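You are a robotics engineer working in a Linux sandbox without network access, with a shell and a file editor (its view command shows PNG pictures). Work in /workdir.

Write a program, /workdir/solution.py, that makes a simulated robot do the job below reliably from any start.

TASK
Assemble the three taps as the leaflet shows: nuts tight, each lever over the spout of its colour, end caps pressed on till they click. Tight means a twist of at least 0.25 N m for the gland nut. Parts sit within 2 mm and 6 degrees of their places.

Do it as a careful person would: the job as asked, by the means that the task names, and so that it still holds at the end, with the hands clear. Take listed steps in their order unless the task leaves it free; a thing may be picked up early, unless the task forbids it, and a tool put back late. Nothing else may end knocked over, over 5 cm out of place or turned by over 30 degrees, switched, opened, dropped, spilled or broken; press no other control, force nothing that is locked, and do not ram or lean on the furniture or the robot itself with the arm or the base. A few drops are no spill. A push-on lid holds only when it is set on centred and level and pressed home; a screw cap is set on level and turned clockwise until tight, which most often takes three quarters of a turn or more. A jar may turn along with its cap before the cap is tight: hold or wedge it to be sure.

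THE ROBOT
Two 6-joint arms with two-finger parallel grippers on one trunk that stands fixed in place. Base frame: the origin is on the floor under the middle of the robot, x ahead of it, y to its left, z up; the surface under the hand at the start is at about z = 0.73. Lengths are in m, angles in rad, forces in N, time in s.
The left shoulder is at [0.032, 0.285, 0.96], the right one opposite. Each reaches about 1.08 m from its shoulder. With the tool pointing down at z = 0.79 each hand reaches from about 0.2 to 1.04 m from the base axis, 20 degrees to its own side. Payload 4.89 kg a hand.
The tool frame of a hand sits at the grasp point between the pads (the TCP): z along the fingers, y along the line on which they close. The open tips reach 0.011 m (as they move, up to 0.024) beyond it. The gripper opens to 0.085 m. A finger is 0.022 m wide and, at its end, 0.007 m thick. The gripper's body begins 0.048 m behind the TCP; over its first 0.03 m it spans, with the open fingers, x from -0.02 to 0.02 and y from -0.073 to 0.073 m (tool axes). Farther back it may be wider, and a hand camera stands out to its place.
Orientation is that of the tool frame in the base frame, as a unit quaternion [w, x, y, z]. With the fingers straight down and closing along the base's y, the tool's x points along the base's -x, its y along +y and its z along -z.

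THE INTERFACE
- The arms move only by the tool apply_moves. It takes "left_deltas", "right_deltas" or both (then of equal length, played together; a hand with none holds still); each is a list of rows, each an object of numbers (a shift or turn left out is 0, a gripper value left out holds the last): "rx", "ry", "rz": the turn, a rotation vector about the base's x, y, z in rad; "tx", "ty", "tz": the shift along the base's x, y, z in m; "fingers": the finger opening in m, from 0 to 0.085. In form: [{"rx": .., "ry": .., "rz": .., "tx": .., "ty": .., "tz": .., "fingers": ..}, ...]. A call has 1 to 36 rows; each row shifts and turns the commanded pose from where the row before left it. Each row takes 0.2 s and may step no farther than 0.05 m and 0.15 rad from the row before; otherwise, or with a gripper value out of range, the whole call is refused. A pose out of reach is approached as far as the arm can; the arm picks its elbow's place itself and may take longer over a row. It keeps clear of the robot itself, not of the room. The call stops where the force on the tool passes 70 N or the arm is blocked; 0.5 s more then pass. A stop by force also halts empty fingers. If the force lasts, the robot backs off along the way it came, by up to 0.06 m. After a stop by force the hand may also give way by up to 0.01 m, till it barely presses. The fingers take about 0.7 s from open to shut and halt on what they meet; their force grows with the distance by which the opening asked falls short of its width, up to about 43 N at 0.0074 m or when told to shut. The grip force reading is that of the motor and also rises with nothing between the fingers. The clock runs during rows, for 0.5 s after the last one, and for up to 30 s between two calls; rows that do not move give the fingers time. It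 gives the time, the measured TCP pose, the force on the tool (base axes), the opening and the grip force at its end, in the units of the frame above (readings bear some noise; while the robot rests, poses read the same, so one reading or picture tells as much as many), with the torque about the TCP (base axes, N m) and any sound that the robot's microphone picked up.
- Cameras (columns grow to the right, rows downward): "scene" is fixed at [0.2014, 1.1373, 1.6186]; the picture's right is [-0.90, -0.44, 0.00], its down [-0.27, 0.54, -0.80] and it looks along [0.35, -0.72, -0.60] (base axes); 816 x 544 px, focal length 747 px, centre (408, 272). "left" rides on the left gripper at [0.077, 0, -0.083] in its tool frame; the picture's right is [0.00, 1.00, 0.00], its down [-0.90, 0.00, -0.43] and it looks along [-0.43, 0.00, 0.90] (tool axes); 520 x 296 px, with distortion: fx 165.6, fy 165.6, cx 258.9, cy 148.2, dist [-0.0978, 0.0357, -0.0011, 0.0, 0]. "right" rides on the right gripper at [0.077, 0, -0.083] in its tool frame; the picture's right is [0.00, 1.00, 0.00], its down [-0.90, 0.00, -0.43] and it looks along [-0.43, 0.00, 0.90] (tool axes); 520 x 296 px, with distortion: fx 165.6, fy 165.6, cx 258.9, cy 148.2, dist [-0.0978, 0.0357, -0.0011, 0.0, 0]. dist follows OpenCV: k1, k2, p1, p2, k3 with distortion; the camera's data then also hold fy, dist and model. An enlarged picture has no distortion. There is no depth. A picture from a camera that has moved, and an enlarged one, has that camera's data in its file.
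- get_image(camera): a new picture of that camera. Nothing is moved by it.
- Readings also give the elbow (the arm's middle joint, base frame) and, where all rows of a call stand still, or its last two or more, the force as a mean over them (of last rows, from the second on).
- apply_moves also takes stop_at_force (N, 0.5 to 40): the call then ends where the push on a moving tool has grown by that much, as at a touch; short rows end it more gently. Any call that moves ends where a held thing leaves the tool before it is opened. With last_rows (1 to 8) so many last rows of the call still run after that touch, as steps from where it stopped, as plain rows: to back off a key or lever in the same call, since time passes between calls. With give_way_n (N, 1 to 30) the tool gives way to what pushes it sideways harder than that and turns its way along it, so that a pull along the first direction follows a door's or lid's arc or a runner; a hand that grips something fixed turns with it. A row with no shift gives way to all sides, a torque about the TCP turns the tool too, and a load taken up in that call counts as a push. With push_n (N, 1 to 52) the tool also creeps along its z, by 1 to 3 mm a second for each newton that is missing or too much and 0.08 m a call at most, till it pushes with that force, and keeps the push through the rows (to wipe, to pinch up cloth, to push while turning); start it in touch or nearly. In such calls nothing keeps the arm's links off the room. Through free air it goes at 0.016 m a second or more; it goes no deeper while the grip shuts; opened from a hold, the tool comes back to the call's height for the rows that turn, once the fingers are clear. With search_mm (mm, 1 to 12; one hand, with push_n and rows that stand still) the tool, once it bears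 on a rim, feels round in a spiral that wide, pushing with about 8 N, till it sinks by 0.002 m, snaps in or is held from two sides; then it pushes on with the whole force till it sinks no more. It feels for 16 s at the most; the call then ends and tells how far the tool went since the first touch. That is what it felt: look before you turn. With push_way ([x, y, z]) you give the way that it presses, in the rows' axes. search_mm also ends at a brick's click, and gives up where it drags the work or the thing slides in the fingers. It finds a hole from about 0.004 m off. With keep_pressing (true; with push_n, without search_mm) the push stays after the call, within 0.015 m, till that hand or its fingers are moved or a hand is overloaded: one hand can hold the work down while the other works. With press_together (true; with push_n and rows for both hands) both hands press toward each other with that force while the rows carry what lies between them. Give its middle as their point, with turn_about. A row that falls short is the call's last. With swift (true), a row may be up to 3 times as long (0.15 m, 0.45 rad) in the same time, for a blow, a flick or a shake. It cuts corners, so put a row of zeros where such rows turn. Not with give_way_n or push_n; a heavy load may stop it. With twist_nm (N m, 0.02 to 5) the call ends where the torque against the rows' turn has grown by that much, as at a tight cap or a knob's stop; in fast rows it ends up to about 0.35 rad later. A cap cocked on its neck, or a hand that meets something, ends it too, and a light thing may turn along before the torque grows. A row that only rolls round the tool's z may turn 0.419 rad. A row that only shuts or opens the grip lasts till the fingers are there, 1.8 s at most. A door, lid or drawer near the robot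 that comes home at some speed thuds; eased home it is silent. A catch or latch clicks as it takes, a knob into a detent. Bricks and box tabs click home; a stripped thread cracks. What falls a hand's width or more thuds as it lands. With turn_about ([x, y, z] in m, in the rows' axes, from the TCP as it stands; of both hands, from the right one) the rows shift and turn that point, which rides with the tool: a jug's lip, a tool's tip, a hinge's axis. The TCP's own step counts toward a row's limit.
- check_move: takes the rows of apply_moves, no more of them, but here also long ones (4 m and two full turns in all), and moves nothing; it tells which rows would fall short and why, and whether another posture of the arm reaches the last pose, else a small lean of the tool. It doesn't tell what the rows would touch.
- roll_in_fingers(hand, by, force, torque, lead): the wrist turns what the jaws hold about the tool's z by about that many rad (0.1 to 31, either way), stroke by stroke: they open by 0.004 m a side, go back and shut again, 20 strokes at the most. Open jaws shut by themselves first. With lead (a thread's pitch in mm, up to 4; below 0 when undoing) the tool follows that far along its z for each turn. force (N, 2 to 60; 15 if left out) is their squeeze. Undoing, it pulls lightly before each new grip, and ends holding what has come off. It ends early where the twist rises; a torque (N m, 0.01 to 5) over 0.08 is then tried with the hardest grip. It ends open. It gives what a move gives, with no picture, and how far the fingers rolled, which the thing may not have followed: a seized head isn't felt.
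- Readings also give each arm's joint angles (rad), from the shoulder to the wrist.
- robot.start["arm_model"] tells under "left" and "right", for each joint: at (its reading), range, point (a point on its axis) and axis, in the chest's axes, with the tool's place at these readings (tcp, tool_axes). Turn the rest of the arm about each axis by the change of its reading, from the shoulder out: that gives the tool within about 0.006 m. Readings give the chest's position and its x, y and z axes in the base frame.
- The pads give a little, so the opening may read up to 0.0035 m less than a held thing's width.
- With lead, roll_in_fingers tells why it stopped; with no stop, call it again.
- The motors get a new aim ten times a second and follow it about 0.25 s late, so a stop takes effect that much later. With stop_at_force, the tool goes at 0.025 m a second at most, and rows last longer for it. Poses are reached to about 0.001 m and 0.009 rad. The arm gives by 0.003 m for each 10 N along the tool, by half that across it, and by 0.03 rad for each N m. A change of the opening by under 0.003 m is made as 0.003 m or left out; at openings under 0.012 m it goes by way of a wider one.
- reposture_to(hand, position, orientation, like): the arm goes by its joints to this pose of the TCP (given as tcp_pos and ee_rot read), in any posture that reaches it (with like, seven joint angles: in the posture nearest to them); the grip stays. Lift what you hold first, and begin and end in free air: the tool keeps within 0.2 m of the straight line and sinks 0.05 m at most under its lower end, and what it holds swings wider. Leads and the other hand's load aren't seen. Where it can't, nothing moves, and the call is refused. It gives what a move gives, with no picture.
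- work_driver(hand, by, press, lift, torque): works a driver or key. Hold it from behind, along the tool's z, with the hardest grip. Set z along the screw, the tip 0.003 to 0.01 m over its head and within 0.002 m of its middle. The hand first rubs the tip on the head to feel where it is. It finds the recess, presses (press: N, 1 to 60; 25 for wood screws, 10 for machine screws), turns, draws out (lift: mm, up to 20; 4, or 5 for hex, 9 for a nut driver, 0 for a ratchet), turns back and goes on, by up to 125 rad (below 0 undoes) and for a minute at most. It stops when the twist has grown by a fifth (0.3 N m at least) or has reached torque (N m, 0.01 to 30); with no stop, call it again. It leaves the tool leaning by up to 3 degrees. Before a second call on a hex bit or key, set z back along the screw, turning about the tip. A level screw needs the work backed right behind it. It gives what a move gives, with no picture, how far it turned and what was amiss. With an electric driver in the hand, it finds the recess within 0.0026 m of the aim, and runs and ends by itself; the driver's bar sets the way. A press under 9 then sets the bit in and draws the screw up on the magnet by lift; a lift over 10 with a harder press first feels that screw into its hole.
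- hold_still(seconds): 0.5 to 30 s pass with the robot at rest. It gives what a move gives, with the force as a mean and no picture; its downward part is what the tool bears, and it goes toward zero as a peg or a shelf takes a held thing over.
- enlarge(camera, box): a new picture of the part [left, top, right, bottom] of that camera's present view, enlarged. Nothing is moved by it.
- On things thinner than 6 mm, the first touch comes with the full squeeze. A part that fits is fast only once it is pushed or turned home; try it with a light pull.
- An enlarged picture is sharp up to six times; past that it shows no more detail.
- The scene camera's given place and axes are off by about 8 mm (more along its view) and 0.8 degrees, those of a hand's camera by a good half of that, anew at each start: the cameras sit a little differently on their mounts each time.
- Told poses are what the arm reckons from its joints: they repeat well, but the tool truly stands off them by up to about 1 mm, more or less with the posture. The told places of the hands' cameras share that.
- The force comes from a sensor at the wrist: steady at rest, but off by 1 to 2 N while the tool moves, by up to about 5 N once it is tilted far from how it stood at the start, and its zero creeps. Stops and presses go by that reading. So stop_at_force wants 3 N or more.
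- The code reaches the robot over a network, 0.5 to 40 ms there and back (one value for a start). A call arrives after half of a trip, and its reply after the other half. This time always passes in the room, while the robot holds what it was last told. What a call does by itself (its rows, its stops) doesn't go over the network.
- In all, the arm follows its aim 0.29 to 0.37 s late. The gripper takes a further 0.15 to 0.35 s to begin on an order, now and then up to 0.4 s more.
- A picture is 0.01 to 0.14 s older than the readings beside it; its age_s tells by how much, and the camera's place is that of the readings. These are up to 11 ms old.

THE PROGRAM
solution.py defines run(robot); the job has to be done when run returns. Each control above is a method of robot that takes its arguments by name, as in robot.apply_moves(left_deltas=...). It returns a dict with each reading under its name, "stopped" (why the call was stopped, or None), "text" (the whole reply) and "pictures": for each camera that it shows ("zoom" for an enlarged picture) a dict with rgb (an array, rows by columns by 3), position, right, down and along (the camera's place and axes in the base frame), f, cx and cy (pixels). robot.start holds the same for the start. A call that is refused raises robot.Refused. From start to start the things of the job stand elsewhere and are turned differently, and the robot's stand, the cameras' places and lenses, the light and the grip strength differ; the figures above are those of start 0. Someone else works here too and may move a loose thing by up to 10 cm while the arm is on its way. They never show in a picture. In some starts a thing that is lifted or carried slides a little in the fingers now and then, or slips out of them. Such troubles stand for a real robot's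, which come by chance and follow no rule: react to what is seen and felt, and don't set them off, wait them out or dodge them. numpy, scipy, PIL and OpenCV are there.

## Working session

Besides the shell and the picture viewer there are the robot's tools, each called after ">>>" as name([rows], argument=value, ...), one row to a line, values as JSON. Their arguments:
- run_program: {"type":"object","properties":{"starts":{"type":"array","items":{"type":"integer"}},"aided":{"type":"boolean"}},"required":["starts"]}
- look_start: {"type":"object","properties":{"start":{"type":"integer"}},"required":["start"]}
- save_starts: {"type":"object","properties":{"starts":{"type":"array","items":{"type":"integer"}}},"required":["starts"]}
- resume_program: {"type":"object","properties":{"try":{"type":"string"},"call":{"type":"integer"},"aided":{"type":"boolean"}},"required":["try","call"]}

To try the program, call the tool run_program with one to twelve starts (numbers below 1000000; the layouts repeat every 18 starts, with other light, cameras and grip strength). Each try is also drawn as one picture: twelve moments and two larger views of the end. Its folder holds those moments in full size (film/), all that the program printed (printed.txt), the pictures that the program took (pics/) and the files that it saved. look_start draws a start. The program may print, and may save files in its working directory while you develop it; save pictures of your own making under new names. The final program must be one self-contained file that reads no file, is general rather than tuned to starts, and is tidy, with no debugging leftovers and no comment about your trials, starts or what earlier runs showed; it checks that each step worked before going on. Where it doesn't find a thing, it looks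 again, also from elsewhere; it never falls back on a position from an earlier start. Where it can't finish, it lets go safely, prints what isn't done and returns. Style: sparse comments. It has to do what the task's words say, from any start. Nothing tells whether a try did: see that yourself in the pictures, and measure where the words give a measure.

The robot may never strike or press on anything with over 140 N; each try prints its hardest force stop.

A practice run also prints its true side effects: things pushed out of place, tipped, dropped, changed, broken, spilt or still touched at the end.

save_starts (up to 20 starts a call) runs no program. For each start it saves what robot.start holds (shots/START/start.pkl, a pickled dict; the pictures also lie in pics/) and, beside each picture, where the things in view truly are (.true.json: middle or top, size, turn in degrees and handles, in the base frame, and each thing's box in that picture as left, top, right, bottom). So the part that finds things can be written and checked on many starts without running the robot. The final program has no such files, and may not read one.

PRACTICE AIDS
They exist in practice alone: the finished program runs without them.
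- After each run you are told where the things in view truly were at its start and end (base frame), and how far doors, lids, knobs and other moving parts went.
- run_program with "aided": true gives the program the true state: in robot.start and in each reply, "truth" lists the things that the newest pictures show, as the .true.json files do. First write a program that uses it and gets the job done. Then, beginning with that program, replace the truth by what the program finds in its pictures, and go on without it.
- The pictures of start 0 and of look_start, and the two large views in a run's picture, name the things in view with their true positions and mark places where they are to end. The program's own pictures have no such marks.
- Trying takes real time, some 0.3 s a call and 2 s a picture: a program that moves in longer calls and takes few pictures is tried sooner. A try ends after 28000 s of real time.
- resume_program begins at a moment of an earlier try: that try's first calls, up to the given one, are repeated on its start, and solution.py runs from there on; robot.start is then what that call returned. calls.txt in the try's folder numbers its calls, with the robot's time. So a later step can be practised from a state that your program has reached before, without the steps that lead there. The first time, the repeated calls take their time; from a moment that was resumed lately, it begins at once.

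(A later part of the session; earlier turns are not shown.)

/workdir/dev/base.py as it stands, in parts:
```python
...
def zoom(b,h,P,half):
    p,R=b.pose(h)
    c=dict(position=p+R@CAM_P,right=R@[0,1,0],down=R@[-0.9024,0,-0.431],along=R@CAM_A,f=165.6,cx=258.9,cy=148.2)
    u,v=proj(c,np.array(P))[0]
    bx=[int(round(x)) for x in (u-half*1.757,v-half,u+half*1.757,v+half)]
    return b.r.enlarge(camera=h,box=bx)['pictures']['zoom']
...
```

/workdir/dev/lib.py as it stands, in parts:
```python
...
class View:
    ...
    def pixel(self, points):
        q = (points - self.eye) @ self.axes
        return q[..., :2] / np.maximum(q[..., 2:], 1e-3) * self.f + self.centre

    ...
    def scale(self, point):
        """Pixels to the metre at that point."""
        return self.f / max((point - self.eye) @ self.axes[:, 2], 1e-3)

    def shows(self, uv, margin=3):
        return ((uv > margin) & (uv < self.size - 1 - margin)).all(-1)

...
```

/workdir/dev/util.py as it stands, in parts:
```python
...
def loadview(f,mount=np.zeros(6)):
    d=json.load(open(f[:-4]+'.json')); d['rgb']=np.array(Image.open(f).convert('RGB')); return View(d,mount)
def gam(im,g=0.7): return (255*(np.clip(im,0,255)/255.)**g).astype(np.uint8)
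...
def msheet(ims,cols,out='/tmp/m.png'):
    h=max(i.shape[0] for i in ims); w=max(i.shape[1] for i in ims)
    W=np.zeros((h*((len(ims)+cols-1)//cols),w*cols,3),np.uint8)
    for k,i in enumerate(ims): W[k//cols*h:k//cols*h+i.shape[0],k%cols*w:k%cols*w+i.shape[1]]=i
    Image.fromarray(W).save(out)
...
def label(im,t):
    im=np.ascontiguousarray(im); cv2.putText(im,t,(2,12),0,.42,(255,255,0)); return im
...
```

```bash
cd /workdir && sed -n 138,356p src/35_parts.py
```

```text
STEP = 1.4 * MM


def stencil(shape, T):
    """The shape's edges from above, in layers: the height and the kernel of each."""
    points, ways = shape.edges(T, 0.35 * UP)
    flat = np.linalg.norm(ways[:, :2], axis=1) > 0.7
    points, ways = points[flat], ways[flat]
    weights = doubled(ways[:, 1::-1] * [1, -1] / np.linalg.norm(ways[:, :2], axis=1)[:, None]) / len(points)
    layer = (points[:, 2].max() - points[:, 2]) // (0.016 if np.ptp(points[:, 2]) > 0.04 else 1)
    half = math.ceil(np.abs(points[:, :2]).max() / STEP) + 1
    layers = []
    for inside in (layer == k for k in set(layer)):
        kernel = np.zeros((2 * half + 1,) * 2, np.complex64)
        np.add.at(kernel, tuple(np.rint(points[inside, 1::-1].T / STEP).astype(int) + half), weights[inside])
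        layers.append((points[inside, 2].mean(), np.dstack([kernel.real, -kernel.imag])))
    return T, layers


@functools.cache
def stencils(kind, upset):
    poses = [pose(-axes @ kind.middle * [1, 1, 0] - (kind.shape.points @ axes[2]).min() * UP, axes)
             for axes in (kind.upsets if upset else kind.rests)]
    return [stencil(kind.shape, T) for T in poses]


class Plan:
    """A view redrawn as if from straight above."""

    def __init__(self, view):
        self.view, self.fields = view, {}
        corners = view.on_level(view.size * np.array([[0, 0], [1, 0], [0, 1], [1, 1]]), MAT_TOP)[:, :2]
        middle = view.on_level(view.size / 2, MAT_TOP)[:2]
        corners = np.clip(corners, middle - 0.3, middle + 0.3)
        self.grid = np.dstack(np.meshgrid(*(np.arange(a, b, STEP) for a, b in zip(corners.min(0), corners.max(0)))))

    def image(self, z):
        uv = self.view.pixel(np.dstack([self.grid, np.full(self.grid.shape[:2], z)]))
        return self.view.sample(uv), self.view.shows(uv)

    def field(self, z):
        level = round(z / 0.004)
        if level not in self.fields:
            image, valid = self.image(level * 0.004)
            field = edge_field(image, valid) * valid
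            self.fields[level] = np.dstack([field.real, field.imag])
        return self.fields[level]

    def green(self):
        """The points that the mat covers."""
        image, valid = self.image(MAT_TOP)
        mask = (valid & greenish(cv2.blur(image, (3, 3)) + 4)).astype(np.uint8)
        mask = cv2.morphologyEx(mask, cv2.MORPH_OPEN, np.ones((13, 13)))
        _, labels, stats, _ = cv2.connectedComponentsWithStats(mask)
        return self.grid[(mask > 0) & (stats[labels, cv2.CC_STAT_AREA] > 0.15 * mask.sum())]

    def contrast(self, z, size):
        """How far things of about this radius stand out from their surroundings, which a straight edge does not."""
        image = np.clip(self.image(z)[0], 0, 255).astype(np.uint8)
        usual = cv2.medianBlur(image, 4 * round(size / STEP) + 1).astype(np.float32)
        return np.abs(image - usual).max(2) / (np.maximum(image, usual).max(2) + 10)

    def patches(self, mask, least, most, allowed):
        """The middles of the mask's compact patches, for a range of areas in square mm."""
        _, _, stats, middles = cv2.connectedComponentsWithStats(mask.astype(np.uint8))
        areas, lengths = stats[:, cv2.CC_STAT_AREA] * (STEP / MM) ** 2, stats[:, 2:4].max(1) * STEP / MM
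        fitting = (areas > least) & (areas < most) & (lengths ** 2 < 6 * areas)
        cells = [(round(v), round(u)) for u, v in middles[fitting]]
        return [self.grid[cell] for cell in cells if allowed[cell]]

    def spindles(self, floor, allowed):
        """Poses of standing cartridges, one under each small patch of brass."""
        image, valid = self.image(floor + 0.054)
        mask = valid & brassy(cv2.blur(image, (3, 3)) + 2)
        return [pose([*place, floor]) for place in self.patches(mask, 80, 900, allowed)]

    def glints(self, floor, allowed):
        """Poses of caps on their sides, which mirror the floor and so show only as small bright patches."""
        image, valid = self.image(floor + 0.016)
        mask = valid & (self.contrast(floor + 0.016, CAPS.size) > 0.2) & ~greenish(image + 2)
        places = self.patches(mask, 50, 400, allowed)
        return [pose(np.r_[place, floor] - ON_SIDE @ CAPS.middle, ON_SIDE) for place in places]

    def peaks(self, patterns, floor, count, allowed=True):
        """The likeliest poses of a shape that lies on the floor as one of the stencils shows it."""
        best, which = np.full(self.grid.shape[:2], -1, np.float32), np.zeros(self.grid.shape[:2], int)
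        for index, (_, layers) in enumerate(patterns if np.any(allowed) else []):
            heat = 0
            for height, kernel in layers:
                padded = cv2.copyMakeBorder(self.field(floor + height), *[len(kernel) // 2] * 4, cv2.BORDER_CONSTANT)
                heat = heat + cv2.matchTemplate(padded, kernel, cv2.TM_CCORR)
            which[heat > best] = index
            best = np.maximum(best, heat)
        found, best = [], best * allowed
        while len(found) < count and best.max() > 0.17:
            at = np.unravel_index(best.argmax(), best.shape)
            found.append(shifted(patterns[which[at]][0], np.r_[self.grid[at], floor]))
            cv2.circle(best, (int(at[1]), int(at[0])), round(0.016 / STEP), -1, -1)
        return found


class Mat:
    """The mat's rectangle, whose x axis runs across it away from the robot, and the bar on it."""

    def __init__(self, points):
        self.bar = None
        self.fit(points)

    def fit(self, points):
        centre, _, angle = cv2.minAreaRect(points.astype(np.float32))
        self.T = pose([*centre, MAT_TOP], spin(wrapped(angle * DEG, math.pi / 2)))
        self.half = np.abs((points - centre) @ self.T[:2, :2]).max(0)

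    def local(self, points):
        return (points[..., :2] - self.T[:2, 3]) @ self.T[:2, :2]

    def beyond(self, points):
        """How far the points lie outside the mat."""
        return (np.abs(self.local(points)) - self.half).max(-1)

    def floor(self, points):
        level = np.where(self.beyond(points) < 0.002, MAT_TOP, TABLE)
        if self.bar is not None:
            local = (points[..., :2] - self.bar[:2, 3]) @ self.bar[:2, :2]
            level = np.where(((local > PLATE[:2, 0]) & (local < PLATE[:2, 1])).all(-1), PLATE_TOP, level)
        return level

    def steps(self, point, radius):
        """The edges of the mat and the plate off which a part here may hang: the way over each and the level beyond."""
        slabs = [(self.T, self.half, TABLE)]
        if self.bar is not None:
            slabs.append((self.bar @ pose(PLATE.mean(1)), np.ptp(PLATE[:2], axis=1) / 2, MAT_TOP))
        for T, half, below in slabs:
            local = carry(inverse(T), point)[:2]
            beyond = np.abs(local) - half
            for axis in np.flatnonzero((beyond > -0.008) & (beyond.max() < radius + 0.004)):
                yield T[:3, axis] * np.sign(local[axis]), below

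    def rests(self, kind, T):
        """The poses like T in which a part can lie there: level, or sloping off an edge."""
        middle = carry(T, kind.middle)
        if abs(T[2, 2]) > 0.5:
            T = turned(T, aligning(T[:3, 2], UP * np.sign(T[2, 2])), middle)
        low = carry(T, kind.shape.points)[:, 2].min()
        poses = [shifted(T, (self.floor(middle) - low) * UP)]
        for outward, floor in self.steps(middle, kind.size) if kind is not CARTRIDGES or T[2, 2] < 0.5 else []:
            for slope in (9, 16, 23, 30):
                sloping = turned(T, turn(np.cross(UP, outward) * slope * DEG), middle)
                poses.append(shifted(sloping, (floor - carry(sloping, kind.shape.points)[:, 2].min()) * UP))
        return poses


def turnings(kind, T, flips=True):
    """The pose, and those that look much like it from above."""
    middle = carry(T, kind.middle)
    if kind is CARTRIDGES:
        return [T @ pose(axes=axes) for axes in headings(np.eye(3), 12, math.pi)]
    if kind is CAPS and abs(T[2, 2]) < 0.5:
        return [turned(T, axes, middle) for axes in headings(np.eye(3), 24)]
    if flips and kind not in (RINGS, LEVERS) or abs(T[2, 2]) < 0.5:
        return [T, turned(T, turn(math.pi * T[:3, 1]), middle)]
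    return [T]


def spot(view, bench):
    """The parts still needed that the view may show; those that fell may also lie on the bar's plate."""
    plan, parts = Plan(view), []
    for kind in filter(bench.needed, KINDS):
        fallen = kind in bench.fallen
        for floor in [MAT_TOP - 0.002] + [PLATE_TOP] * fallen:
            allowed = bench.vacant(plan.grid, floor, kind.height, view.eye)
            peaks = plan.peaks(stencils(kind, False), floor, 8, allowed)
            if kind is CARTRIDGES:
                peaks += plan.spindles(floor, allowed)
            elif fallen:
                marked = cv2.blur(plan.contrast(floor + 0.01, kind.size), (round(kind.size / STEP),) * 2) > 0.1
                peaks += plan.peaks(stencils(kind, True), floor, 8, allowed & marked)
            for peak in peaks:
                if Part(kind, peak, [view]).looks_right():
                    guesses = [rest for T in turnings(kind, peak, fallen) for rest in bench.mat.rests(kind, T)]
                    play = [0.01, 0.01, 0.002, 0.02, 0.02, 0.1] if peak[2, 2] > 0.5 else [0.004] * 3 + [0.05] * 3
                    parts.append(Part(kind, locate(kind.shape, guesses, [view], 5 * MM, play, 2)[0], [view]))
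            for glint in plan.glints(floor, allowed) if kind is CAPS and fallen else []:
                parts.append(Part(kind, bench.mat.rests(kind, glint)[0], [view]))
                parts[-1].score = 0.54 + 0.4 * shine(view, parts[-1].middle)
    return [part for part in parts if part.score > 0.6 and bench.allows(part)]


def cross_checked(part, views):
    """Many edges pass for a small part on its side, so that counts by what all the views of it agree on."""
    views = part.shown_by(views)
    if views:
        T, _ = locate(part.kind.shape, [part.T], views, 3 * MM, [0.003] * 3 + [0.05] * 3)
        part = Part(part.kind, T, views)
    part.score *= 0.85 if len(views) > 1 else 0.7
    return part


def measure(part, views, bench):
    """The part as these close views show it, or None if they do not."""
    kind = part.kind
    guesses = [rest for T in turnings(kind, part.T) for rest in bench.mat.rests(kind, T)]
    if kind is not CARTRIDGES:
        guesses += [turned(guesses[0], axes, part.middle) for axes in leanings(15)[1:]]
    elif part.tilt > 45 * DEG:
        guesses += [turned(T, spin(angle), part.middle) for T in guesses[::3] for angle in (-0.4, -0.2, 0.2, 0.4)]
    T, _ = locate(kind.shape, guesses + [part.T], views, 0.014, [0.02, 0.02, 0.003, 0.15, 0.15, 0.2], 6)
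    if abs(T[2, 2]) > math.cos(4 * DEG):
        level = turned(T, aligning(T[:3, 2], UP * np.sign(T[2, 2])), carry(T, kind.middle))
        T = refine(kind.shape, level, views, [0.02, 0.02, 0.003, 1e-4, 1e-4, 0.2], level)
    seen = Part(kind, T, views)
    expected = part.score > 0.8 and apart(seen.middle, part.middle) < 0.002
    least = 0.45 if expected or kind is CAPS and seen.sideways else 0.58
    agreed = min(agreement(kind.shape, T, [view]) for view in views) > 0.78 * least * kind.usual
    return seen if agreed and seen.score > least and bench.allows(seen) else None


def centred(kind, T):
```

```bash
cd /workdir && sed -n 1,196p src/50_bench.py
```

```text
# ---------------------------------------------------------------- what is known of the bench

def sheet(xs, ys, z):
    return np.array([(x, y, z) for x in xs for y in ys])


BAR_TOPS = np.vstack([sheet(*(np.linspace(*span, 2 + int(np.ptp(span) / 0.01)) for span in block[:2]), block[2, 1])
                      for block in BAR.blocks])
BAND = sheet((-0.003, 0, 0.003), (-0.031, -0.034, -0.037), -0.040)
LEAFLET_WIDTH, LEAFLET_GAP, LEAFLET_SLOPE = 0.44, 0.026, 63 * DEG
ON_TRIAL = 0.74
TILTS = UPRIGHT, SIDEWAYS, UPTURNED = 0, math.pi / 2, math.pi


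class Room:
    """The free space among the things on the bench."""

    def __init__(self, bench, but=None):
        self.mat = bench.mat
        parts = [part for part in bench.parts if part is not but and bench.needed(part.kind)
                 and (part.score > 0.75 or part in bench.loose(part.kind))]
        clouds = [bench.leaflet()] + [carry(part.T, part.kind.shape.points[::3]) for part in parts]
        if bench.taps:
            clouds.append(carry(bench.bar, BAR_TOPS))
            clouds += [carry(tap, STACKS[stage].points[::3]) for tap, stage in zip(bench.taps, bench.stages)]
        self.cloud = np.vstack(clouds)

    def around(self, tool, boxes):
        """The least distance from the boxes to any thing."""
        points = carry(inverse(tool), self.cloud)
        points = points[np.abs(points[:, :2]).max(1) < 0.16, None]
        gaps = np.maximum(np.maximum(boxes[..., 0] - points, points - boxes[..., 1]), 0)
        return math.sqrt((gaps ** 2).sum(2).min(initial=0.06 ** 2))

    def under(self, tool, boxes):
        """The least height of the boxes over the mat or the table."""
        corners = carry(tool, [corner for box in boxes for corner in itertools.product(*box)])
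        return (corners[:, 2] - self.mat.floor(corners)).min()

    def clearance(self, tool, boxes):
        return min(self.around(tool, boxes), self.under(tool, boxes))


class Bench:
    def __init__(self, mat):
        self.mat, self.parts, self.fallen = mat, [], set()
        self.doubted, self.failed_grasps = [], []
        self.leaflet_span = (-0.7, 0.7)
        self.taps, self.stages, self.colours = [], [0, 0, 0], []

    @property
    def bar(self):
        return self.mat.bar

    def set_taps(self, places):
        axes = spin(heading(places[2] - places[0]))
        self.taps = [pose(place, axes) for place in places]
        self.mat.bar = pose(np.mean(places, 0), axes)

    def leaflet(self):
        rise = np.array([math.cos(LEAFLET_SLOPE), 0, math.sin(LEAFLET_SLOPE)])
        foot = sheet([self.mat.half[0] + LEAFLET_GAP], np.arange(*self.leaflet_span, 0.015), TABLE - MAT_TOP)
        return carry(self.mat.T, np.vstack([foot + length * rise for length in np.arange(0, 0.33, 0.015)]))

    def survey_floor(self, views):
        """Measures the mat, and where the leaflet's foot runs behind it."""
        plans = [Plan(view) for view in views]
        self.mat.fit(np.vstack([plan.green() for plan in plans]))
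        bins = np.arange(-0.8, 0.8, 0.01)
        edge = np.zeros(len(bins) + 1)
        for plan in plans:
            local = self.mat.local(plan.grid)
            strip = np.abs(local[..., 0] - self.mat.half[0] - 0.055) < 0.038
            strength = cv2.blur(plan.field(TABLE)[..., 0], (1, 9))
            np.maximum.at(edge, np.digitize(local[strip][:, 1], bins), strength[strip])
        width = round(LEAFLET_WIDTH / 0.01)
        first = bins[np.convolve(edge[1:], np.ones(width), "valid").argmax()]
        self.leaflet_span = (first - 0.01, first + LEAFLET_WIDTH + 0.02)

    def hides(self, point, eye):
        return not unhidden(point[None], eye, [(BAR, self.bar)])[0]

    def allows(self, part):
        return part.looks_right() and not self.hides(part.middle, part.middle + UP)

    def vacant(self, grid, floor, height, eye):
        """Where on the grid a loose part could lie on this floor, with its top in sight."""
        x, y = np.moveaxis(self.mat.local(grid), -1, 0)
        behind = (x > self.mat.half[0] + LEAFLET_GAP + 0.01) & (y > self.leaflet_span[0]) & (y < self.leaflet_span[1])
        free = ~behind & (np.abs(self.mat.floor(grid) - floor) < 0.007)
        for tap in self.taps:
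            free &= np.linalg.norm(grid - tap[:2, 3], axis=2) > 0.025
        tops = np.c_[grid[free], np.full(free.sum(), floor + height)]
        free[free] = unhidden(tops, eye, [(BAR, self.bar)])
        return free

    def note_parts(self, views):
        """Takes in the parts that the views show; of those they no longer show, the well-seen ones stay on trial."""
        def rank(part):  # the hole in a larger part passes for an end cap
            return part.score > 0.85 and part.kind is not CAPS, part.score

        found = [cross_checked(part, views) if part.sideways and part.kind not in (CARTRIDGES, CAPS) else part
                 for view in views for part in spot(view, self)]
        for part in found:
            part.score -= 0.15 * sum(other.kind is part.kind and other.overlaps(part) for other in self.doubted)
            if part.kind is CARTRIDGES and part.tilt < 45 * DEG and part.score > 0.8:
                part.score += 0.15  # seen aslant, a standing one also passes for a lying one
        for part in self.parts:
            if part.shown_by(views):
                part.score = ON_TRIAL if part.score >= ON_TRIAL and part.tilt < 45 * DEG else 0
        candidates = [part for part in found + self.parts if part.score > 0.55 and self.needed(part.kind)]
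        self.parts = []
        for part in sorted(candidates, key=rank, reverse=True):
            if not any(part.overlaps(other) for other in self.parts):
                self.parts.append(part)

    def needed(self, kind):
        return sum(stage <= KINDS.index(kind) for stage in self.stages)

    def loose(self, kind, colour=None, spare=0):
        """The parts of this kind, as many as are still needed, that were seen best."""
        parts = [part for part in self.parts if part.kind is kind and colour in (None, part.colour)]
        return sorted(parts, key=lambda part: -part.score)[:spare + (1 if colour else self.needed(kind))]

    def find_bar(self, views):
        """Looks for three taps in a row."""
        sightings = {stage: [] for stage in self.stages}
        for stage, seen in sightings.items():
            stack = STACKS[stage]
            patterns = [stencil(stack, pose(axes=axes)) for axes in headings(np.eye(3), 24 if stage > 4 else 8)]
            for view in views:
                for peak in Plan(view).peaks(patterns, RIM_TOP, 4):
                    T, score = locate(stack, [peak], [view], 4 * MM, [0.01, 0.01, 0.001, 0.001, 0.001, 0.1])
                    if score > 0.3:
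                        seen.append((T[:3, 3], score))
        rows = []
        for (a, a_score), (c, c_score) in itertools.product(*(sightings[stage] for stage in self.stages[::2])):
            if abs(apart(a, c) - 2 * PITCH) < 0.02 and (not self.colours or (c - a) @ self.bar[:3, 0] > 0):
                rows += [(a_score + b_score + c_score, np.array([a, b, c]))
                         for b, b_score in sightings[self.stages[1]] if apart(b, (a + c) / 2) < 0.018]
        if rows:
            self.set_taps(max(rows, key=lambda row: row[0])[1])
        return bool(rows)

    def read_colours(self, views):
        """Finds the coloured bands, which also tell on which side of the bar the spouts are."""
        row = np.array([tap[:3, 3] for tap in self.taps])
        sides = [(self.bands(places, views), places) for places in (row, row[::-1])]
        bands, places = max(sides, key=lambda side: np.ptp(side[0]))
        if np.diff(np.sort(bands)).min() < 0.1:
            raise Missing("the spouts' colours are not to be seen")
        self.colours = [("blue", "white", "orange")[rank] for rank in bands.argsort().argsort()]
        self.set_taps(places)

    def bands(self, places, views):
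        """How warm in colour the band on each spout is."""
        axes, values = spin(heading(places[2] - places[0])), []
        for place in places:
            tap = pose(place, axes)
            points, seen = carry(tap, BAND), []
            for view in views:
                if (view.shows(view.pixel(points)) & unhidden(points, view.eye, [(HOUSING, tap)])).all():
                    seen.append(np.median(warmth(colours([view], points))))
            values.append(np.median(seen or [0]))
        return np.array(values)


# ---------------------------------------------------------------- grasps and places

Grasp = namedtuple("Grasp", "tool opening pitch cost")


class Load(namedtuple("Load", "kind T")):
    @property
    def width(self):
        return self.kind.hold(self.T)[0]


def pad_cover(kind, T, tool):
    """How long a stretch of the part's waist lies between the pads."""
    held = inverse(tool) @ T
    width, waist = kind.hold(held)
    x, _, z = carry(held, waist * [1, 1, 0] + np.arange(*kind.waist, 0.25 * MM)[:, None] * UP).T
    return 0.25 * MM * np.sum((np.abs(x) < 0.0105) & (z < tip_reach(width)))


def fouled(kind, T, tool):
    """Whether the pads would also close on a stretch of the part that is wider than its waist."""
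    held = inverse(tool) @ T
    width, _ = kind.hold(held)
    x, y, z = carry(held, kind.shape.points).T
    return ((np.abs(x) < 0.013) & (z < tip_reach(width) + MM) & (np.abs(y) > width / 2 + 0.002)).any()
```

```bash
cd /workdir && sed -n 355,410p runs/043_start303/trace.txt | cut -c1-200; cat dev/show.py dev/util.py; python3 dev/show.py 043_start303 'measure end cap FAIL' 0 4
```

```text
  1283   seated 1 off [ 0.   0.2 -1.1] rot [ 1.2 -0.4  1.1] s0.97 through 0.01
  1283 MOUNT end cap 0  real 2095 cpu 193
  1289   measured end cap [618.5 111.8 743. ] tilt0 yaw-0 s0.84 w-0.13 sh4.24 [0.81, 0.71] moved 0.6 
  1289   pick left facing -30 pitch 0 open 32 cost 0.00
  1293     {'stop_at_force': 5} tcp [617.6 111.6 764.3] F [ 0.8 -0.2 -0.4] o 32.7 g 0 
  1295     {'fingers': 0.0} tcp [617.4 111.6 763.5] F [ 0.8  0.2 -0.3] o 18.9 g 36 
  1296     {'stop_at_force': 12} z 749.7 F [ 0.7  0.  -1. ] o 18.9 g 36 
  1298   held [-0.4 -0.7 25.6] d [ 0.4 -0.7 -0.3] tilt 0.2 score 0.66
  1298   low [618.4 112.  800. ] short 166
  1300     move z 914.8 F [ 0.7 -0.1 -0.7] o 0.0 g 29 ['heard: thud', 'stopped in row 8 (left hand): the held thing left the tool; the commanded pose is now the measured one']
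  1300 TROUBLE Trouble('the left arm was stopped: stopped in row 8 (left hand): the held thing left the tool; the commanded pose is now the measured one') 
  1302     {'seconds': 1} z 914.9 F [ 1.  -0.4 -0.5] o 0.0 g 29 
  1303     {'fingers': 0.0324} z 914.9 F [ 0.9 -0.5 -0.7] o 32.7 g 0 
  1305   unloaded [624.1 116.  940.5]
  1305 SEARCH [624.1 116.  940.5] 0
  1312 parts: 4 mat [706.3 296.5] [349.6 917.8] leaflet [-270.  200.]
  1312      end cap [584.5  -9.5 742.7] tilt0 yaw0 s0.87 w0.06 sh1.79
  1312      end cap [ 547.3 -142.4  742.7] tilt0 yaw-0 s0.87 w0.06 sh3.33
  1312      end cap [788.5 176.9 755.1] tilt0 yaw-0 s0.69 w-0.12 sh0.67
  1312      end cap [450.8  47.2 735.5] tilt0 yaw180 s0.67 w0.05 sh0.33
  1312 MOUNT end cap 0  real 2134 cpu 203
  1326   measured end cap [584.6 -10.  743.3] tilt0 yaw0 s0.85 w-0.13 sh4.03 [0.82, 0.72] moved 0.5 
  1326   pick left facing -30 pitch 0 open 32 cost 0.02
  1330     {'stop_at_force': 5} tcp [585.3 -10.  764.3] F [ 1.1 -0.4 -0.3] o 32.1 g 0 
  1331     {'fingers': 0.0} tcp [585.3 -10.  764.3] F [ 0.7 -0.2 -0.2] o 18.9 g 36 
  1333     {'stop_at_force': 12} z 749.6 F [ 0.5  0.  -1. ] o 18.9 g 36 
  1334   held [ 1.  -0.8 26.2] d [ 0.4 -0.8 -0.2] tilt 0.3 score 0.65
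  1337   low [673.8  96.9 803.4] short 135
  1342   tap True off [-0.2  0.   0. ] rot [ 0.  -0.   2.9] score 0.72
  1342   held [ 1.1 -0.7 26. ] d [ 0.1  0.  -0.2] tilt 0.6 score 0.64
  1346     {'stop_at_force': 5.0} foot [-0.2 -0.1 40.5] F [ 0.3 -0.4  0.6] o 18.9 g 36 ['stopped in row 6 (left hand): touch']
  1348     {'push_n': 8} foot [ 0.  -0.2 40.2] F [-1.1  0.2  7.6] o 18.3 g 36 
  1350     {'push_n': 26} foot [ 0.3 -0.  37. ] F [-5.2  1.3 24.8] o 18.3 g 36 ['heard: snap']
  1352     {'fingers': 0.0324} foot [ 0.4 -0.1 37. ] F [ 0.7 -0.2 -0.5] o 32.4 g 0 
  1354     {'fingers': 0.0324} tcp [760.9 199.8 904.2] F [ 0.2 -0.2 -0.7] o 32.4 g 0 
  1355   seated 1 off [-0.   0.3  0.7] rot [-0.4 -0.6  0. ] s0.88 through 0.00
  1355 MOUNT end cap 1  real 2183 cpu 205
  1362   measured end cap [ 548.2 -142.8  743. ] tilt0 yaw0 s0.84 w-0.16 sh1.23 [0.9, 0.63] moved 1.0 
  1362   pick left facing -60 pitch 0 open 32 cost 0.02
  1366     {'stop_at_force': 5} tcp [ 548.3 -143.3  763.6] F [ 0.6 -0.1 -0.2] o 32.4 g 0 
  1367     {'fingers': 0.0} tcp [ 548.3 -143.3  763.5] F [ 0.4  0.  -0.6] o 18.9 g 36 
  1368     {'stop_at_force': 12} z 749.0 F [ 0.9 -0.3 -1.3] o 18.9 g 35 
  1370   held [ 1.4 -0.8 25.8] d [ 1.1 -0.8 -0.1] tilt 0.3 score 0.64
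  1374   low [626.4  94.3 803.4] short 135
  1378   tap True off [-0.  -0.1  0. ] rot [-0.  -0.   2.1] score 0.71
  1378   held [ 1.6 -0.7 25.5] d [ 0.2  0.  -0.3] tilt 0.3 score 0.68
  1384     {'stop_at_force': 5.0} foot [-0.2 -0.2 40.2] F [ 0.7 -0.5  0.6] o 18.9 g 36 ['stopped in row 6 (left hand): touch']
  1385     {'push_n': 8} foot [ 0.1 -0.3 40. ] F [-0.6  0.1  8.2] o 18.9 g 36 
  1387     {'push_n': 26} foot [ 0.6 -0.3 37.2] F [-4.4  1.  25.9] o 18.9 g 36 ['heard: snap']
  1389     {'fingers': 0.0324} foot [ 0.5 -0.3 37.2] F [ 0.4 -0.5 -0.7] o 32.4 g 0 
  1391     {'fingers': 0.0324} tcp [669.1 223.  906.2] F [ 0.9 -0.1 -1.1] o 32.4 g 0 
  1393   seated 1 off [-0.4  0.1  0.9] rot [-0.2 -0.5 -0. ] s0.87 through -0.09
  1393 MOUNT end cap 2  real 2244 cpu 208
  1404   measured end cap [445.2  42.7 727.1] tilt16 yaw-178 s0.28 w-0.23 sh0.41 [0.17, 0.33] moved 8.0 FAIL
  1404 TROUBLE Missing('the end cap is not where it was', array([0.5, 0. , 0.7])) 
  1404 SEARCH [450.8  47.2 735.5] 0
import sys,re; sys.path.insert(0,'/workdir/dev')
from util import *
run,pat=sys.argv[1:3]; a=int(sys.argv[3]) if len(sys.argv)>3 else 0; n=int(sys.argv[4]) if len(sys.argv)>4 else 12
L=loadlog(glob.glob(f'/workdir/runs/{run}*/log.pkl')[0],lambda t:re.search(pat,t))
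ims=[]
for k,(t,s,T,vs) in enumerate(L):
    for v in vs: ims.append((k,t,s,T,v))
print(len(L),len(ims))
ims=[label(overlay(v,[(s,T)],1,330),f'{k} {t}') for k,t,s,T,v in (ims[a:a+n] if a+n else ims[a:])]
msheet(ims,4)
import sys,pickle,json,glob,time; sys.path.insert(0,'/workdir/dev')
from lib import *
from PIL import Image
np.set_printoptions(precision=2,suppress=True,linewidth=160,legacy='1.25')
def revive(d):
    v=View.__new__(View); v.__dict__=dict(d); v.rgb=v.rgb.astype(np.float32); v.smooth=cv2.GaussianBlur(v.rgb,(0,0),0.8); v.fields={}; return v
def loadview(f,mount=np.zeros(6)):
    d=json.load(open(f[:-4]+'.json')); d['rgb']=np.array(Image.open(f).convert('RGB')); return View(d,mount)
def gam(im,g=0.7): return (255*(np.clip(im,0,255)/255.)**g).astype(np.uint8)
def overlay(v,items,scale=1,crop=None):
    im=gam(cv2.resize(v.rgb,None,fx=scale,fy=scale,interpolation=cv2.INTER_CUBIC))
    for sh,T in items:
        for u in (v.trace(sh,T)[1]+.5)*scale-.5:
            x,y=int(round(u[0])),int(round(u[1])); im[y:y+1+(scale>1.2),x:x+1+(scale>1.2)]=(255,0,0)
    if crop:
        c=int(np.clip(v.pixel(items[0][1][:3,3])[0]*scale,crop*scale/2,im.shape[1]-crop*scale/2)); im=im[:,c-int(crop*scale/2):c+int(crop*scale/2)]
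    return im
def msheet(ims,cols,out='/tmp/m.png'):
    h=max(i.shape[0] for i in ims); w=max(i.shape[1] for i in ims)
    W=np.zeros((h*((len(ims)+cols-1)//cols),w*cols,3),np.uint8)
    for k,i in enumerate(ims): W[k//cols*h:k//cols*h+i.shape[0],k%cols*w:k%cols*w+i.shape[1]]=i
    Image.fromarray(W).save(out)
def tilts(T,amounts=(12,24)):
    return [T]+[pose(T[:3,3],turn(a*DEG*along(k*math.pi/4))@T[:3,:3]) for a in amounts for k in range(8)]
def mkshape(d):
    s=Shape.__new__(Shape); s.__dict__=d; return s
def loadlog_old(f):
    out=[]
    for t,s,T,vs in pickle.load(open(f,'rb')):
        vs=[revive(v) for v in vs]
        for v in vs: v.hiders=[(mkshape(h),p) for h,p in v.hiders]
        out.append((t,mkshape(s),T,vs))
    return out
def label(im,t):
    im=np.ascontiguousarray(im); cv2.putText(im,t,(2,12),0,.42,(255,255,0)); return im
def loadlog(f,want=lambda t:True):
    out=[]
    with open(f,'rb') as h:
        while True:
            try: t,s,T,vs=pickle.load(h)
            except EOFError: break
            if not want(t): continue
            vs=[revive(v) for v in vs]
            for v in vs: v.hiders=[(mkshape(h_),p) for h_,p in v.hiders]
            out.append((t,mkshape(s),T,vs))
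    return out
12 24
```

View /tmp/m.png

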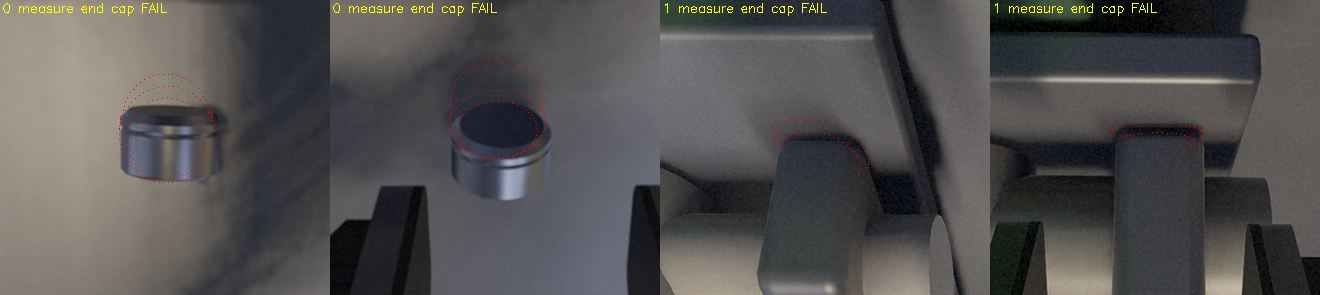

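```bash
cd /workdir && grep -n -E "calibrated|colours" runs/043_start301/trace.txt | cut -c1-220; ls runs/043_start301/pics | wc -l; ls runs/043_start301/pics | sed -n 200,204p; cat runs/043_start301/pics/$(ls runs/043_start301/pics | grep json | sed -n 100p); sed -n 1,227p src/20_vision.py
```

```text
3:    86 calibrated left [ 3.7  0.3  2.8  5.6 -2.9  1.6] [762.2 143.6 825.6 772.6 238.1 825.6 782.9 332.5 825.7]
4:    93 colours ['white', 'orange', 'blue'] [  2.6  40.1 -21.9] [-0.5 -1.  -1. ] taps [782.9 332.5 825.7 772.6 238.1 825.6 762.2 143.6 825.6]
12:   150 calibrated right [-0.7 -2.   7.9  1.2 -1.  -1.7] [ 621.3 -153.9  738.9]
772
231_zoom.png
233_zoom.json
233_zoom.png
239_zoom.json
239_zoom.png
{"position": [0.6919, 0.5141, 0.8843], "right": [0.0018, 1.0, -0.0042], "down": [0.9023, 0.0002, 0.4311], "along": [0.4311, -0.0045, -0.9023], "f": 638.0, "cx": 542.5, "cy": 221.4, "age_s": 0.125}
# ---------------------------------------------------------------- pictures and edge fitting

class View:
    """An enlarged picture and its camera, corrected by the measured error of the mount."""

    def __init__(self, picture, mount, camera=np.eye(4)):
        self.rgb = picture["rgb"].astype(np.float32)
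        self.smooth = cv2.GaussianBlur(self.rgb, (0, 0), 0.8)
        self.size = np.array(self.rgb.shape[1::-1])
        self.f = picture["f"]
        self.centre = np.array([picture["cx"], picture["cy"]]) - 0.5
        self.told = camera_pose(picture)
        self.tool = self.told @ inverse(camera)
        self.hiders = []
        self.fields = {}
        self.mount = mount
        self.remount(mount)

    def remount(self, mount):
        T = self.told @ pose(mount[:3], turn(mount[3:]))
        self.eye, self.axes = T[:3, 3], T[:3, :3]

    def pixel(self, points):
        q = (points - self.eye) @ self.axes
        return q[..., :2] / np.maximum(q[..., 2:], 1e-3) * self.f + self.centre

    def ray(self, uv):
        xy = (uv - self.centre) / self.f
        return np.concatenate([xy, np.ones_like(xy[..., :1])], -1) @ self.axes.T

    def on_level(self, uv, z):
        ray = self.ray(uv)
        return self.eye + ray * (z - self.eye[2]) / np.minimum(ray[..., 2:], -1e-3)

    def scale(self, point):
        """Pixels to the metre at that point."""
        return self.f / max((point - self.eye) @ self.axes[:, 2], 1e-3)

    def shows(self, uv, margin=3):
        return ((uv > margin) & (uv < self.size - 1 - margin)).all(-1)

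    def sample(self, uv):
        uv = uv.astype(np.float32)
        return cv2.remap(self.smooth, uv[..., 0], uv[..., 1], cv2.INTER_LINEAR, borderMode=cv2.BORDER_REPLICATE)

    def field(self, shrink):
        if shrink not in self.fields:
            size = self.size // shrink
            whole = self.rgb[:size[1] * shrink, :size[0] * shrink]
            self.fields[shrink] = edge_field(cv2.resize(whole, tuple(size), interpolation=cv2.INTER_AREA))
        return self.fields[shrink]

    def edginess(self, uv, normals):
        u, v = np.rint(uv).astype(int).T
        return (self.field(1)[v, u] * doubled(normals)).real

    def trace(self, shape, T):
        """The shape's edges in sight: their points, pixels and unit normals in the picture."""
        points, ways = shape.edges(T, self.eye)
        uv = self.pixel(points)
        step = self.pixel(points + 1e-4 * ways) - uv
        length = np.linalg.norm(step, axis=1)
        keep = self.shows(uv) & (length > 0.3e-4 * self.scale(T[:3, 3]))
        keep[keep] = unhidden(points[keep], self.eye, self.hiders)
        return points[keep], uv[keep], step[keep][:, ::-1] * [1, -1] / length[keep, None]


def unhidden(points, eye, hiders):
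    seen = np.ones(len(points), bool)
    for shape, T in hiders:
        seen &= ~shape.hides(carry(inverse(T), points), carry(inverse(T), eye))
    return seen


def camera_pose(picture):
    axes = np.array([picture["right"], picture["down"], picture["along"]]).T
    return pose(picture["position"], Rotation.from_matrix(axes).as_matrix())


def edge_field(image, valid=None):
    """Complex picture: the size is near 1 on a clear edge, the angle twice that of its normal."""
    image = cv2.GaussianBlur(image, (0, 0), 0.8)
    slope = (cv2.Sobel(image, -1, 1, 0) + 1j * cv2.Sobel(image, -1, 0, 1)) / 8
    square, energy = (slope * slope).sum(2), (np.abs(slope) ** 2).sum(2)
    parts = cv2.GaussianBlur(np.dstack([square.real, square.imag, energy]).astype(np.float32), (0, 0), 0.8)
    grain = np.percentile(parts[..., 2] if valid is None else parts[..., 2][valid], 35)
    floor = 2.5 * grain + 0.3 + 0.15 * cv2.GaussianBlur(parts[..., 2], (0, 0), 3)
    return ((parts[..., 0] + 1j * parts[..., 1]) / (parts[..., 2] + floor)).astype(np.complex64)


def doubled(normals):
    return ((normals[:, 0] - 1j * normals[:, 1]) ** 2).astype(np.complex64)


def agreement(shape, T, views):
    """How much of the shape's edges the pictures show, from about 0 to 1."""
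    shown = [view.edginess(*view.trace(shape, T)[1:]) for view in views]
    return shape.handicap(T) * sum(map(np.sum, shown)) / sum(max(len(edges), shape.least) for edges in shown)


def showing_through(shape, T, views, cover):
    """The same for just those edges that the cover, a shape with its pose, would hide."""
    shown = []
    for view in views:
        points, uv, normals = view.trace(shape, T)
        shown += [*view.edginess(uv, normals)[~unhidden(points, view.eye, [cover])]]
    return sum(shown) / max(len(shown), 10)


def slide(shape, T, view, reach):
    """The best shift of the shape across the picture: its score and the pixel of the shape's origin."""
    scale = view.scale(T[:3, 3])
    shrink = max(1, round(scale * 0.55 * MM))
    field = view.field(shrink)
    _, uv, normals = view.trace(shape, T)
    origin = view.pixel(T[:3, 3])
    if len(uv) < shape.least / 2:
        return 0.0, origin
    stride = 1 + len(uv) // 160
    u, v = np.rint((uv[::stride] + 0.5) / shrink - 0.5).astype(int).T
    span = math.ceil(reach * scale / shrink)
    windows = np.lib.stride_tricks.sliding_window_view(np.pad(field, span + 1), (2 * span + 1,) * 2)
    scores = np.tensordot(doubled(normals[::stride]), windows[v + 1, u + 1], 1).real
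    row, column = np.unravel_index(scores.argmax(), scores.shape)
    return scores.max() / max(len(u), shape.least / stride), origin + shrink * np.array([column - span, row - span])


def nearest_edges(view, uv, normals, span):
    """For each point, the distance along its normal to the likeliest edge, and that edge's weight."""
    steps = np.arange(-span - 2, span + 3)
    line = uv[:, None] + steps[:, None] * normals[:, None]
    sideways = normals[:, None, ::-1] * [1, -1]
    colours = sum(view.sample(line + k * sideways) for k in (-3, -1.5, 0, 1.5, 3)) / 5
    slope = np.linalg.norm(colours[:, 2:] - colours[:, :-2], axis=2) / 2
    before, at, after = slope[:, :-2], slope[:, 1:-1], slope[:, 2:]
    merit = np.sqrt(at) * ((at >= before) & (at > after)) * np.exp(-0.7 * (steps[2:-2] / span) ** 2)
    pick = np.arange(len(uv)), merit.argmax(1)
    fraction = 0.5 * (before[pick] - after[pick]) / np.minimum(before[pick] - 2 * at[pick] + after[pick], -1e-6)
    weight = (merit[pick] > 0) * at[pick] ** 2 / (at[pick] ** 2 + 9)
    return steps[2:-2][pick[1]] + np.clip(fraction, -0.5, 0.5), weight


def refine(shape, T, views, play, prior):
    """Draws the shape onto the edges. `play` is the spread round `prior`, in shifts and turns of its own axes."""
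    for span in (1.0, 0.8, 0.6, 0.5, 0.4, 0.3, 0.3, 0.3):
        rows, gaps, weights = [], [], []
        for view in views:
            points, uv, normals = view.trace(shape, T)
            if not len(uv):
                continue
            scale = view.scale(T[:3, 3])
            gap, weight = nearest_edges(view, uv, normals, max(2, round(span * MM * scale)))
            q = (points - view.eye) @ view.axes
            pull = np.c_[normals, -(normals * q[:, :2]).sum(1) / q[:, 2]] * view.f / q[:, 2:] @ view.axes.T
            rows.append(np.c_[pull @ T[:3, :3], np.cross(points - T[:3, 3], pull) @ T[:3, :3]])
            gaps.append(gap)
            weights.append(weight)
        if not rows:
            break
        rows, gaps, weights = np.vstack(rows), np.concatenate(gaps), np.concatenate(weights)
        offset = inverse(T) @ prior
        back = np.r_[offset[:3, 3], turn_vector(offset)]
        stiffness = np.diag(1 / np.square(play))
        step = np.zeros(6)
        for softness in (12, 6, 3):
            w = 0.1 * weights / (1 + ((gaps - rows @ step) / (softness * span * 0.7)) ** 2)
            step = np.linalg.solve(rows.T @ (rows * w[:, None]) + stiffness, rows.T @ (w * gaps) + stiffness @ back)
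        T = T @ pose(step[:3], turn(step[3:]))
    return T


def locate(shape, guesses, views, reach, play, tries=4):
    """Searches within `reach` of each guessed pose; gives the best pose and its agreement."""
    starts = []
    for guess in guesses:
        normal = guess[:3, :3] @ np.diag(np.square(0.5 * MM / np.array(play[:3]))) @ guess[:3, :3].T
        score, target = 0.0, normal @ guess[:3, 3]
        for view in views:
            share, uv = slide(shape, guess, view, reach)
            ray = view.ray(uv) / np.linalg.norm(view.ray(uv))
            across = np.eye(3) - np.outer(ray, ray)
            score, normal, target = score + share, normal + across, target + across @ view.eye
        starts.append((score * shape.handicap(guess), pose(np.linalg.solve(normal, target), guess[:3, :3]), guess))
    starts.sort(key=lambda start: -start[0])
    fits = [refine(shape, T, views, play, guess) for _, T, guess in starts[:tries]]
    scores = [agreement(shape, T, views) for T in fits]
    return fits[int(np.argmax(scores))], max(scores)


class MountFit:
    """Solves for the error of a camera's mount, and for the places of the marks that it sees from many sides."""

    def __init__(self, marks, mount):
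        self.marks, self.mount, self.views, self.sights = marks, mount.copy(), [], []
        self.places = self.guessed = np.array([T[:3, 3] for _, T in marks])

    def misfit(self, x):
        strayed = (x[6:].reshape(-1, 3) - self.guessed) / [0.015, 0.015, 0.001]
        errors = [x[:6] / np.r_[0.003, 0.003, 0.006, [0.5 * DEG] * 3], strayed.ravel()]
        for index, view, uv in self.sights:
            view.remount(x[:6])
            place = x[6:].reshape(-1, 3)[index]
            error = (view.pixel(place) - uv) / view.scale(place) / (0.25 * MM)
            errors.append(error / (1 + error @ error / 16) ** 0.25)
        return np.concatenate(errors)

    def add(self, views, reach=None):
        reach = reach or (0.015 if len(self.sights) < 4 * len(self.marks) else 0.003)
        for index, view in views:
            view.remount(self.mount)
            (shape, T), ray = self.marks[index], self.places[index] - view.eye
            guesses = [pose(view.eye + ray * (1 + further / np.linalg.norm(ray)), T[:3, :3])
                       for further in np.linspace(-1.2, 1.2, 7) * reach]
            T, score = locate(shape, guesses, [view], reach, [0.02] * 3 + [0.01] * 3, 3)
            if score > 0.35:
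                self.sights.append((index, view, view.pixel(T[:3, 3])))
        self.views += views
        x = least_squares(self.misfit, np.r_[self.mount, self.places.ravel()], x_scale=MM).x
        self.mount, self.places = x[:6], x[6:].reshape(-1, 3)

    def holds(self):
        """Goes through all the views once more; tells whether they agree."""
        views, self.views, self.sights = self.views, [], []
        self.add(views, 0.0015)
        errors = np.abs(self.misfit(np.r_[self.mount, self.places.ravel()])[6 + self.places.size:])
        return len(self.sights) >= 4 * len(self.marks) and np.percentile(errors, 80) < 2
```

```bash
cd /workdir && cat > /tmp/v301.py <<'EOF'
import sys; sys.path.insert(0,'/workdir/dev')
from util import *
P=np.array([0.677,0.133,0.752])
calls={int(l.split()[0]):float(l.split()[1]) for l in open('/workdir/runs/043_start301/calls.txt') if l[0].isdigit()}
ims=[]
for f in sorted(glob.glob('/workdir/runs/043_start301/pics/*zoom.png'),key=lambda f:int(f.split('/')[-1].split('_')[0])):
    n=int(f.split('/')[-1].split('_')[0])
    if not 750<calls.get(n,0)<2010: continue
    v=loadview(f,np.array([3.7,.3,2.8,5.6,-2.9,1.6])*1e-3)
    uv=v.pixel(P)
    if v.shows(uv,25):
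        s=v.scale(P); h=int(0.05*s)
        im=cv2.getRectSubPix(v.rgb,(2*h,2*h),tuple(map(float,uv)))
        ims.append(label(gam(cv2.resize(im,(200,200),interpolation=cv2.INTER_CUBIC)),'%d t%.0f s%.1f'%(n,calls[n],s/1000)))
print(len(ims)); msheet(ims[:24],6)
EOF
python3 /tmp/v301.py
```

```text
16
```

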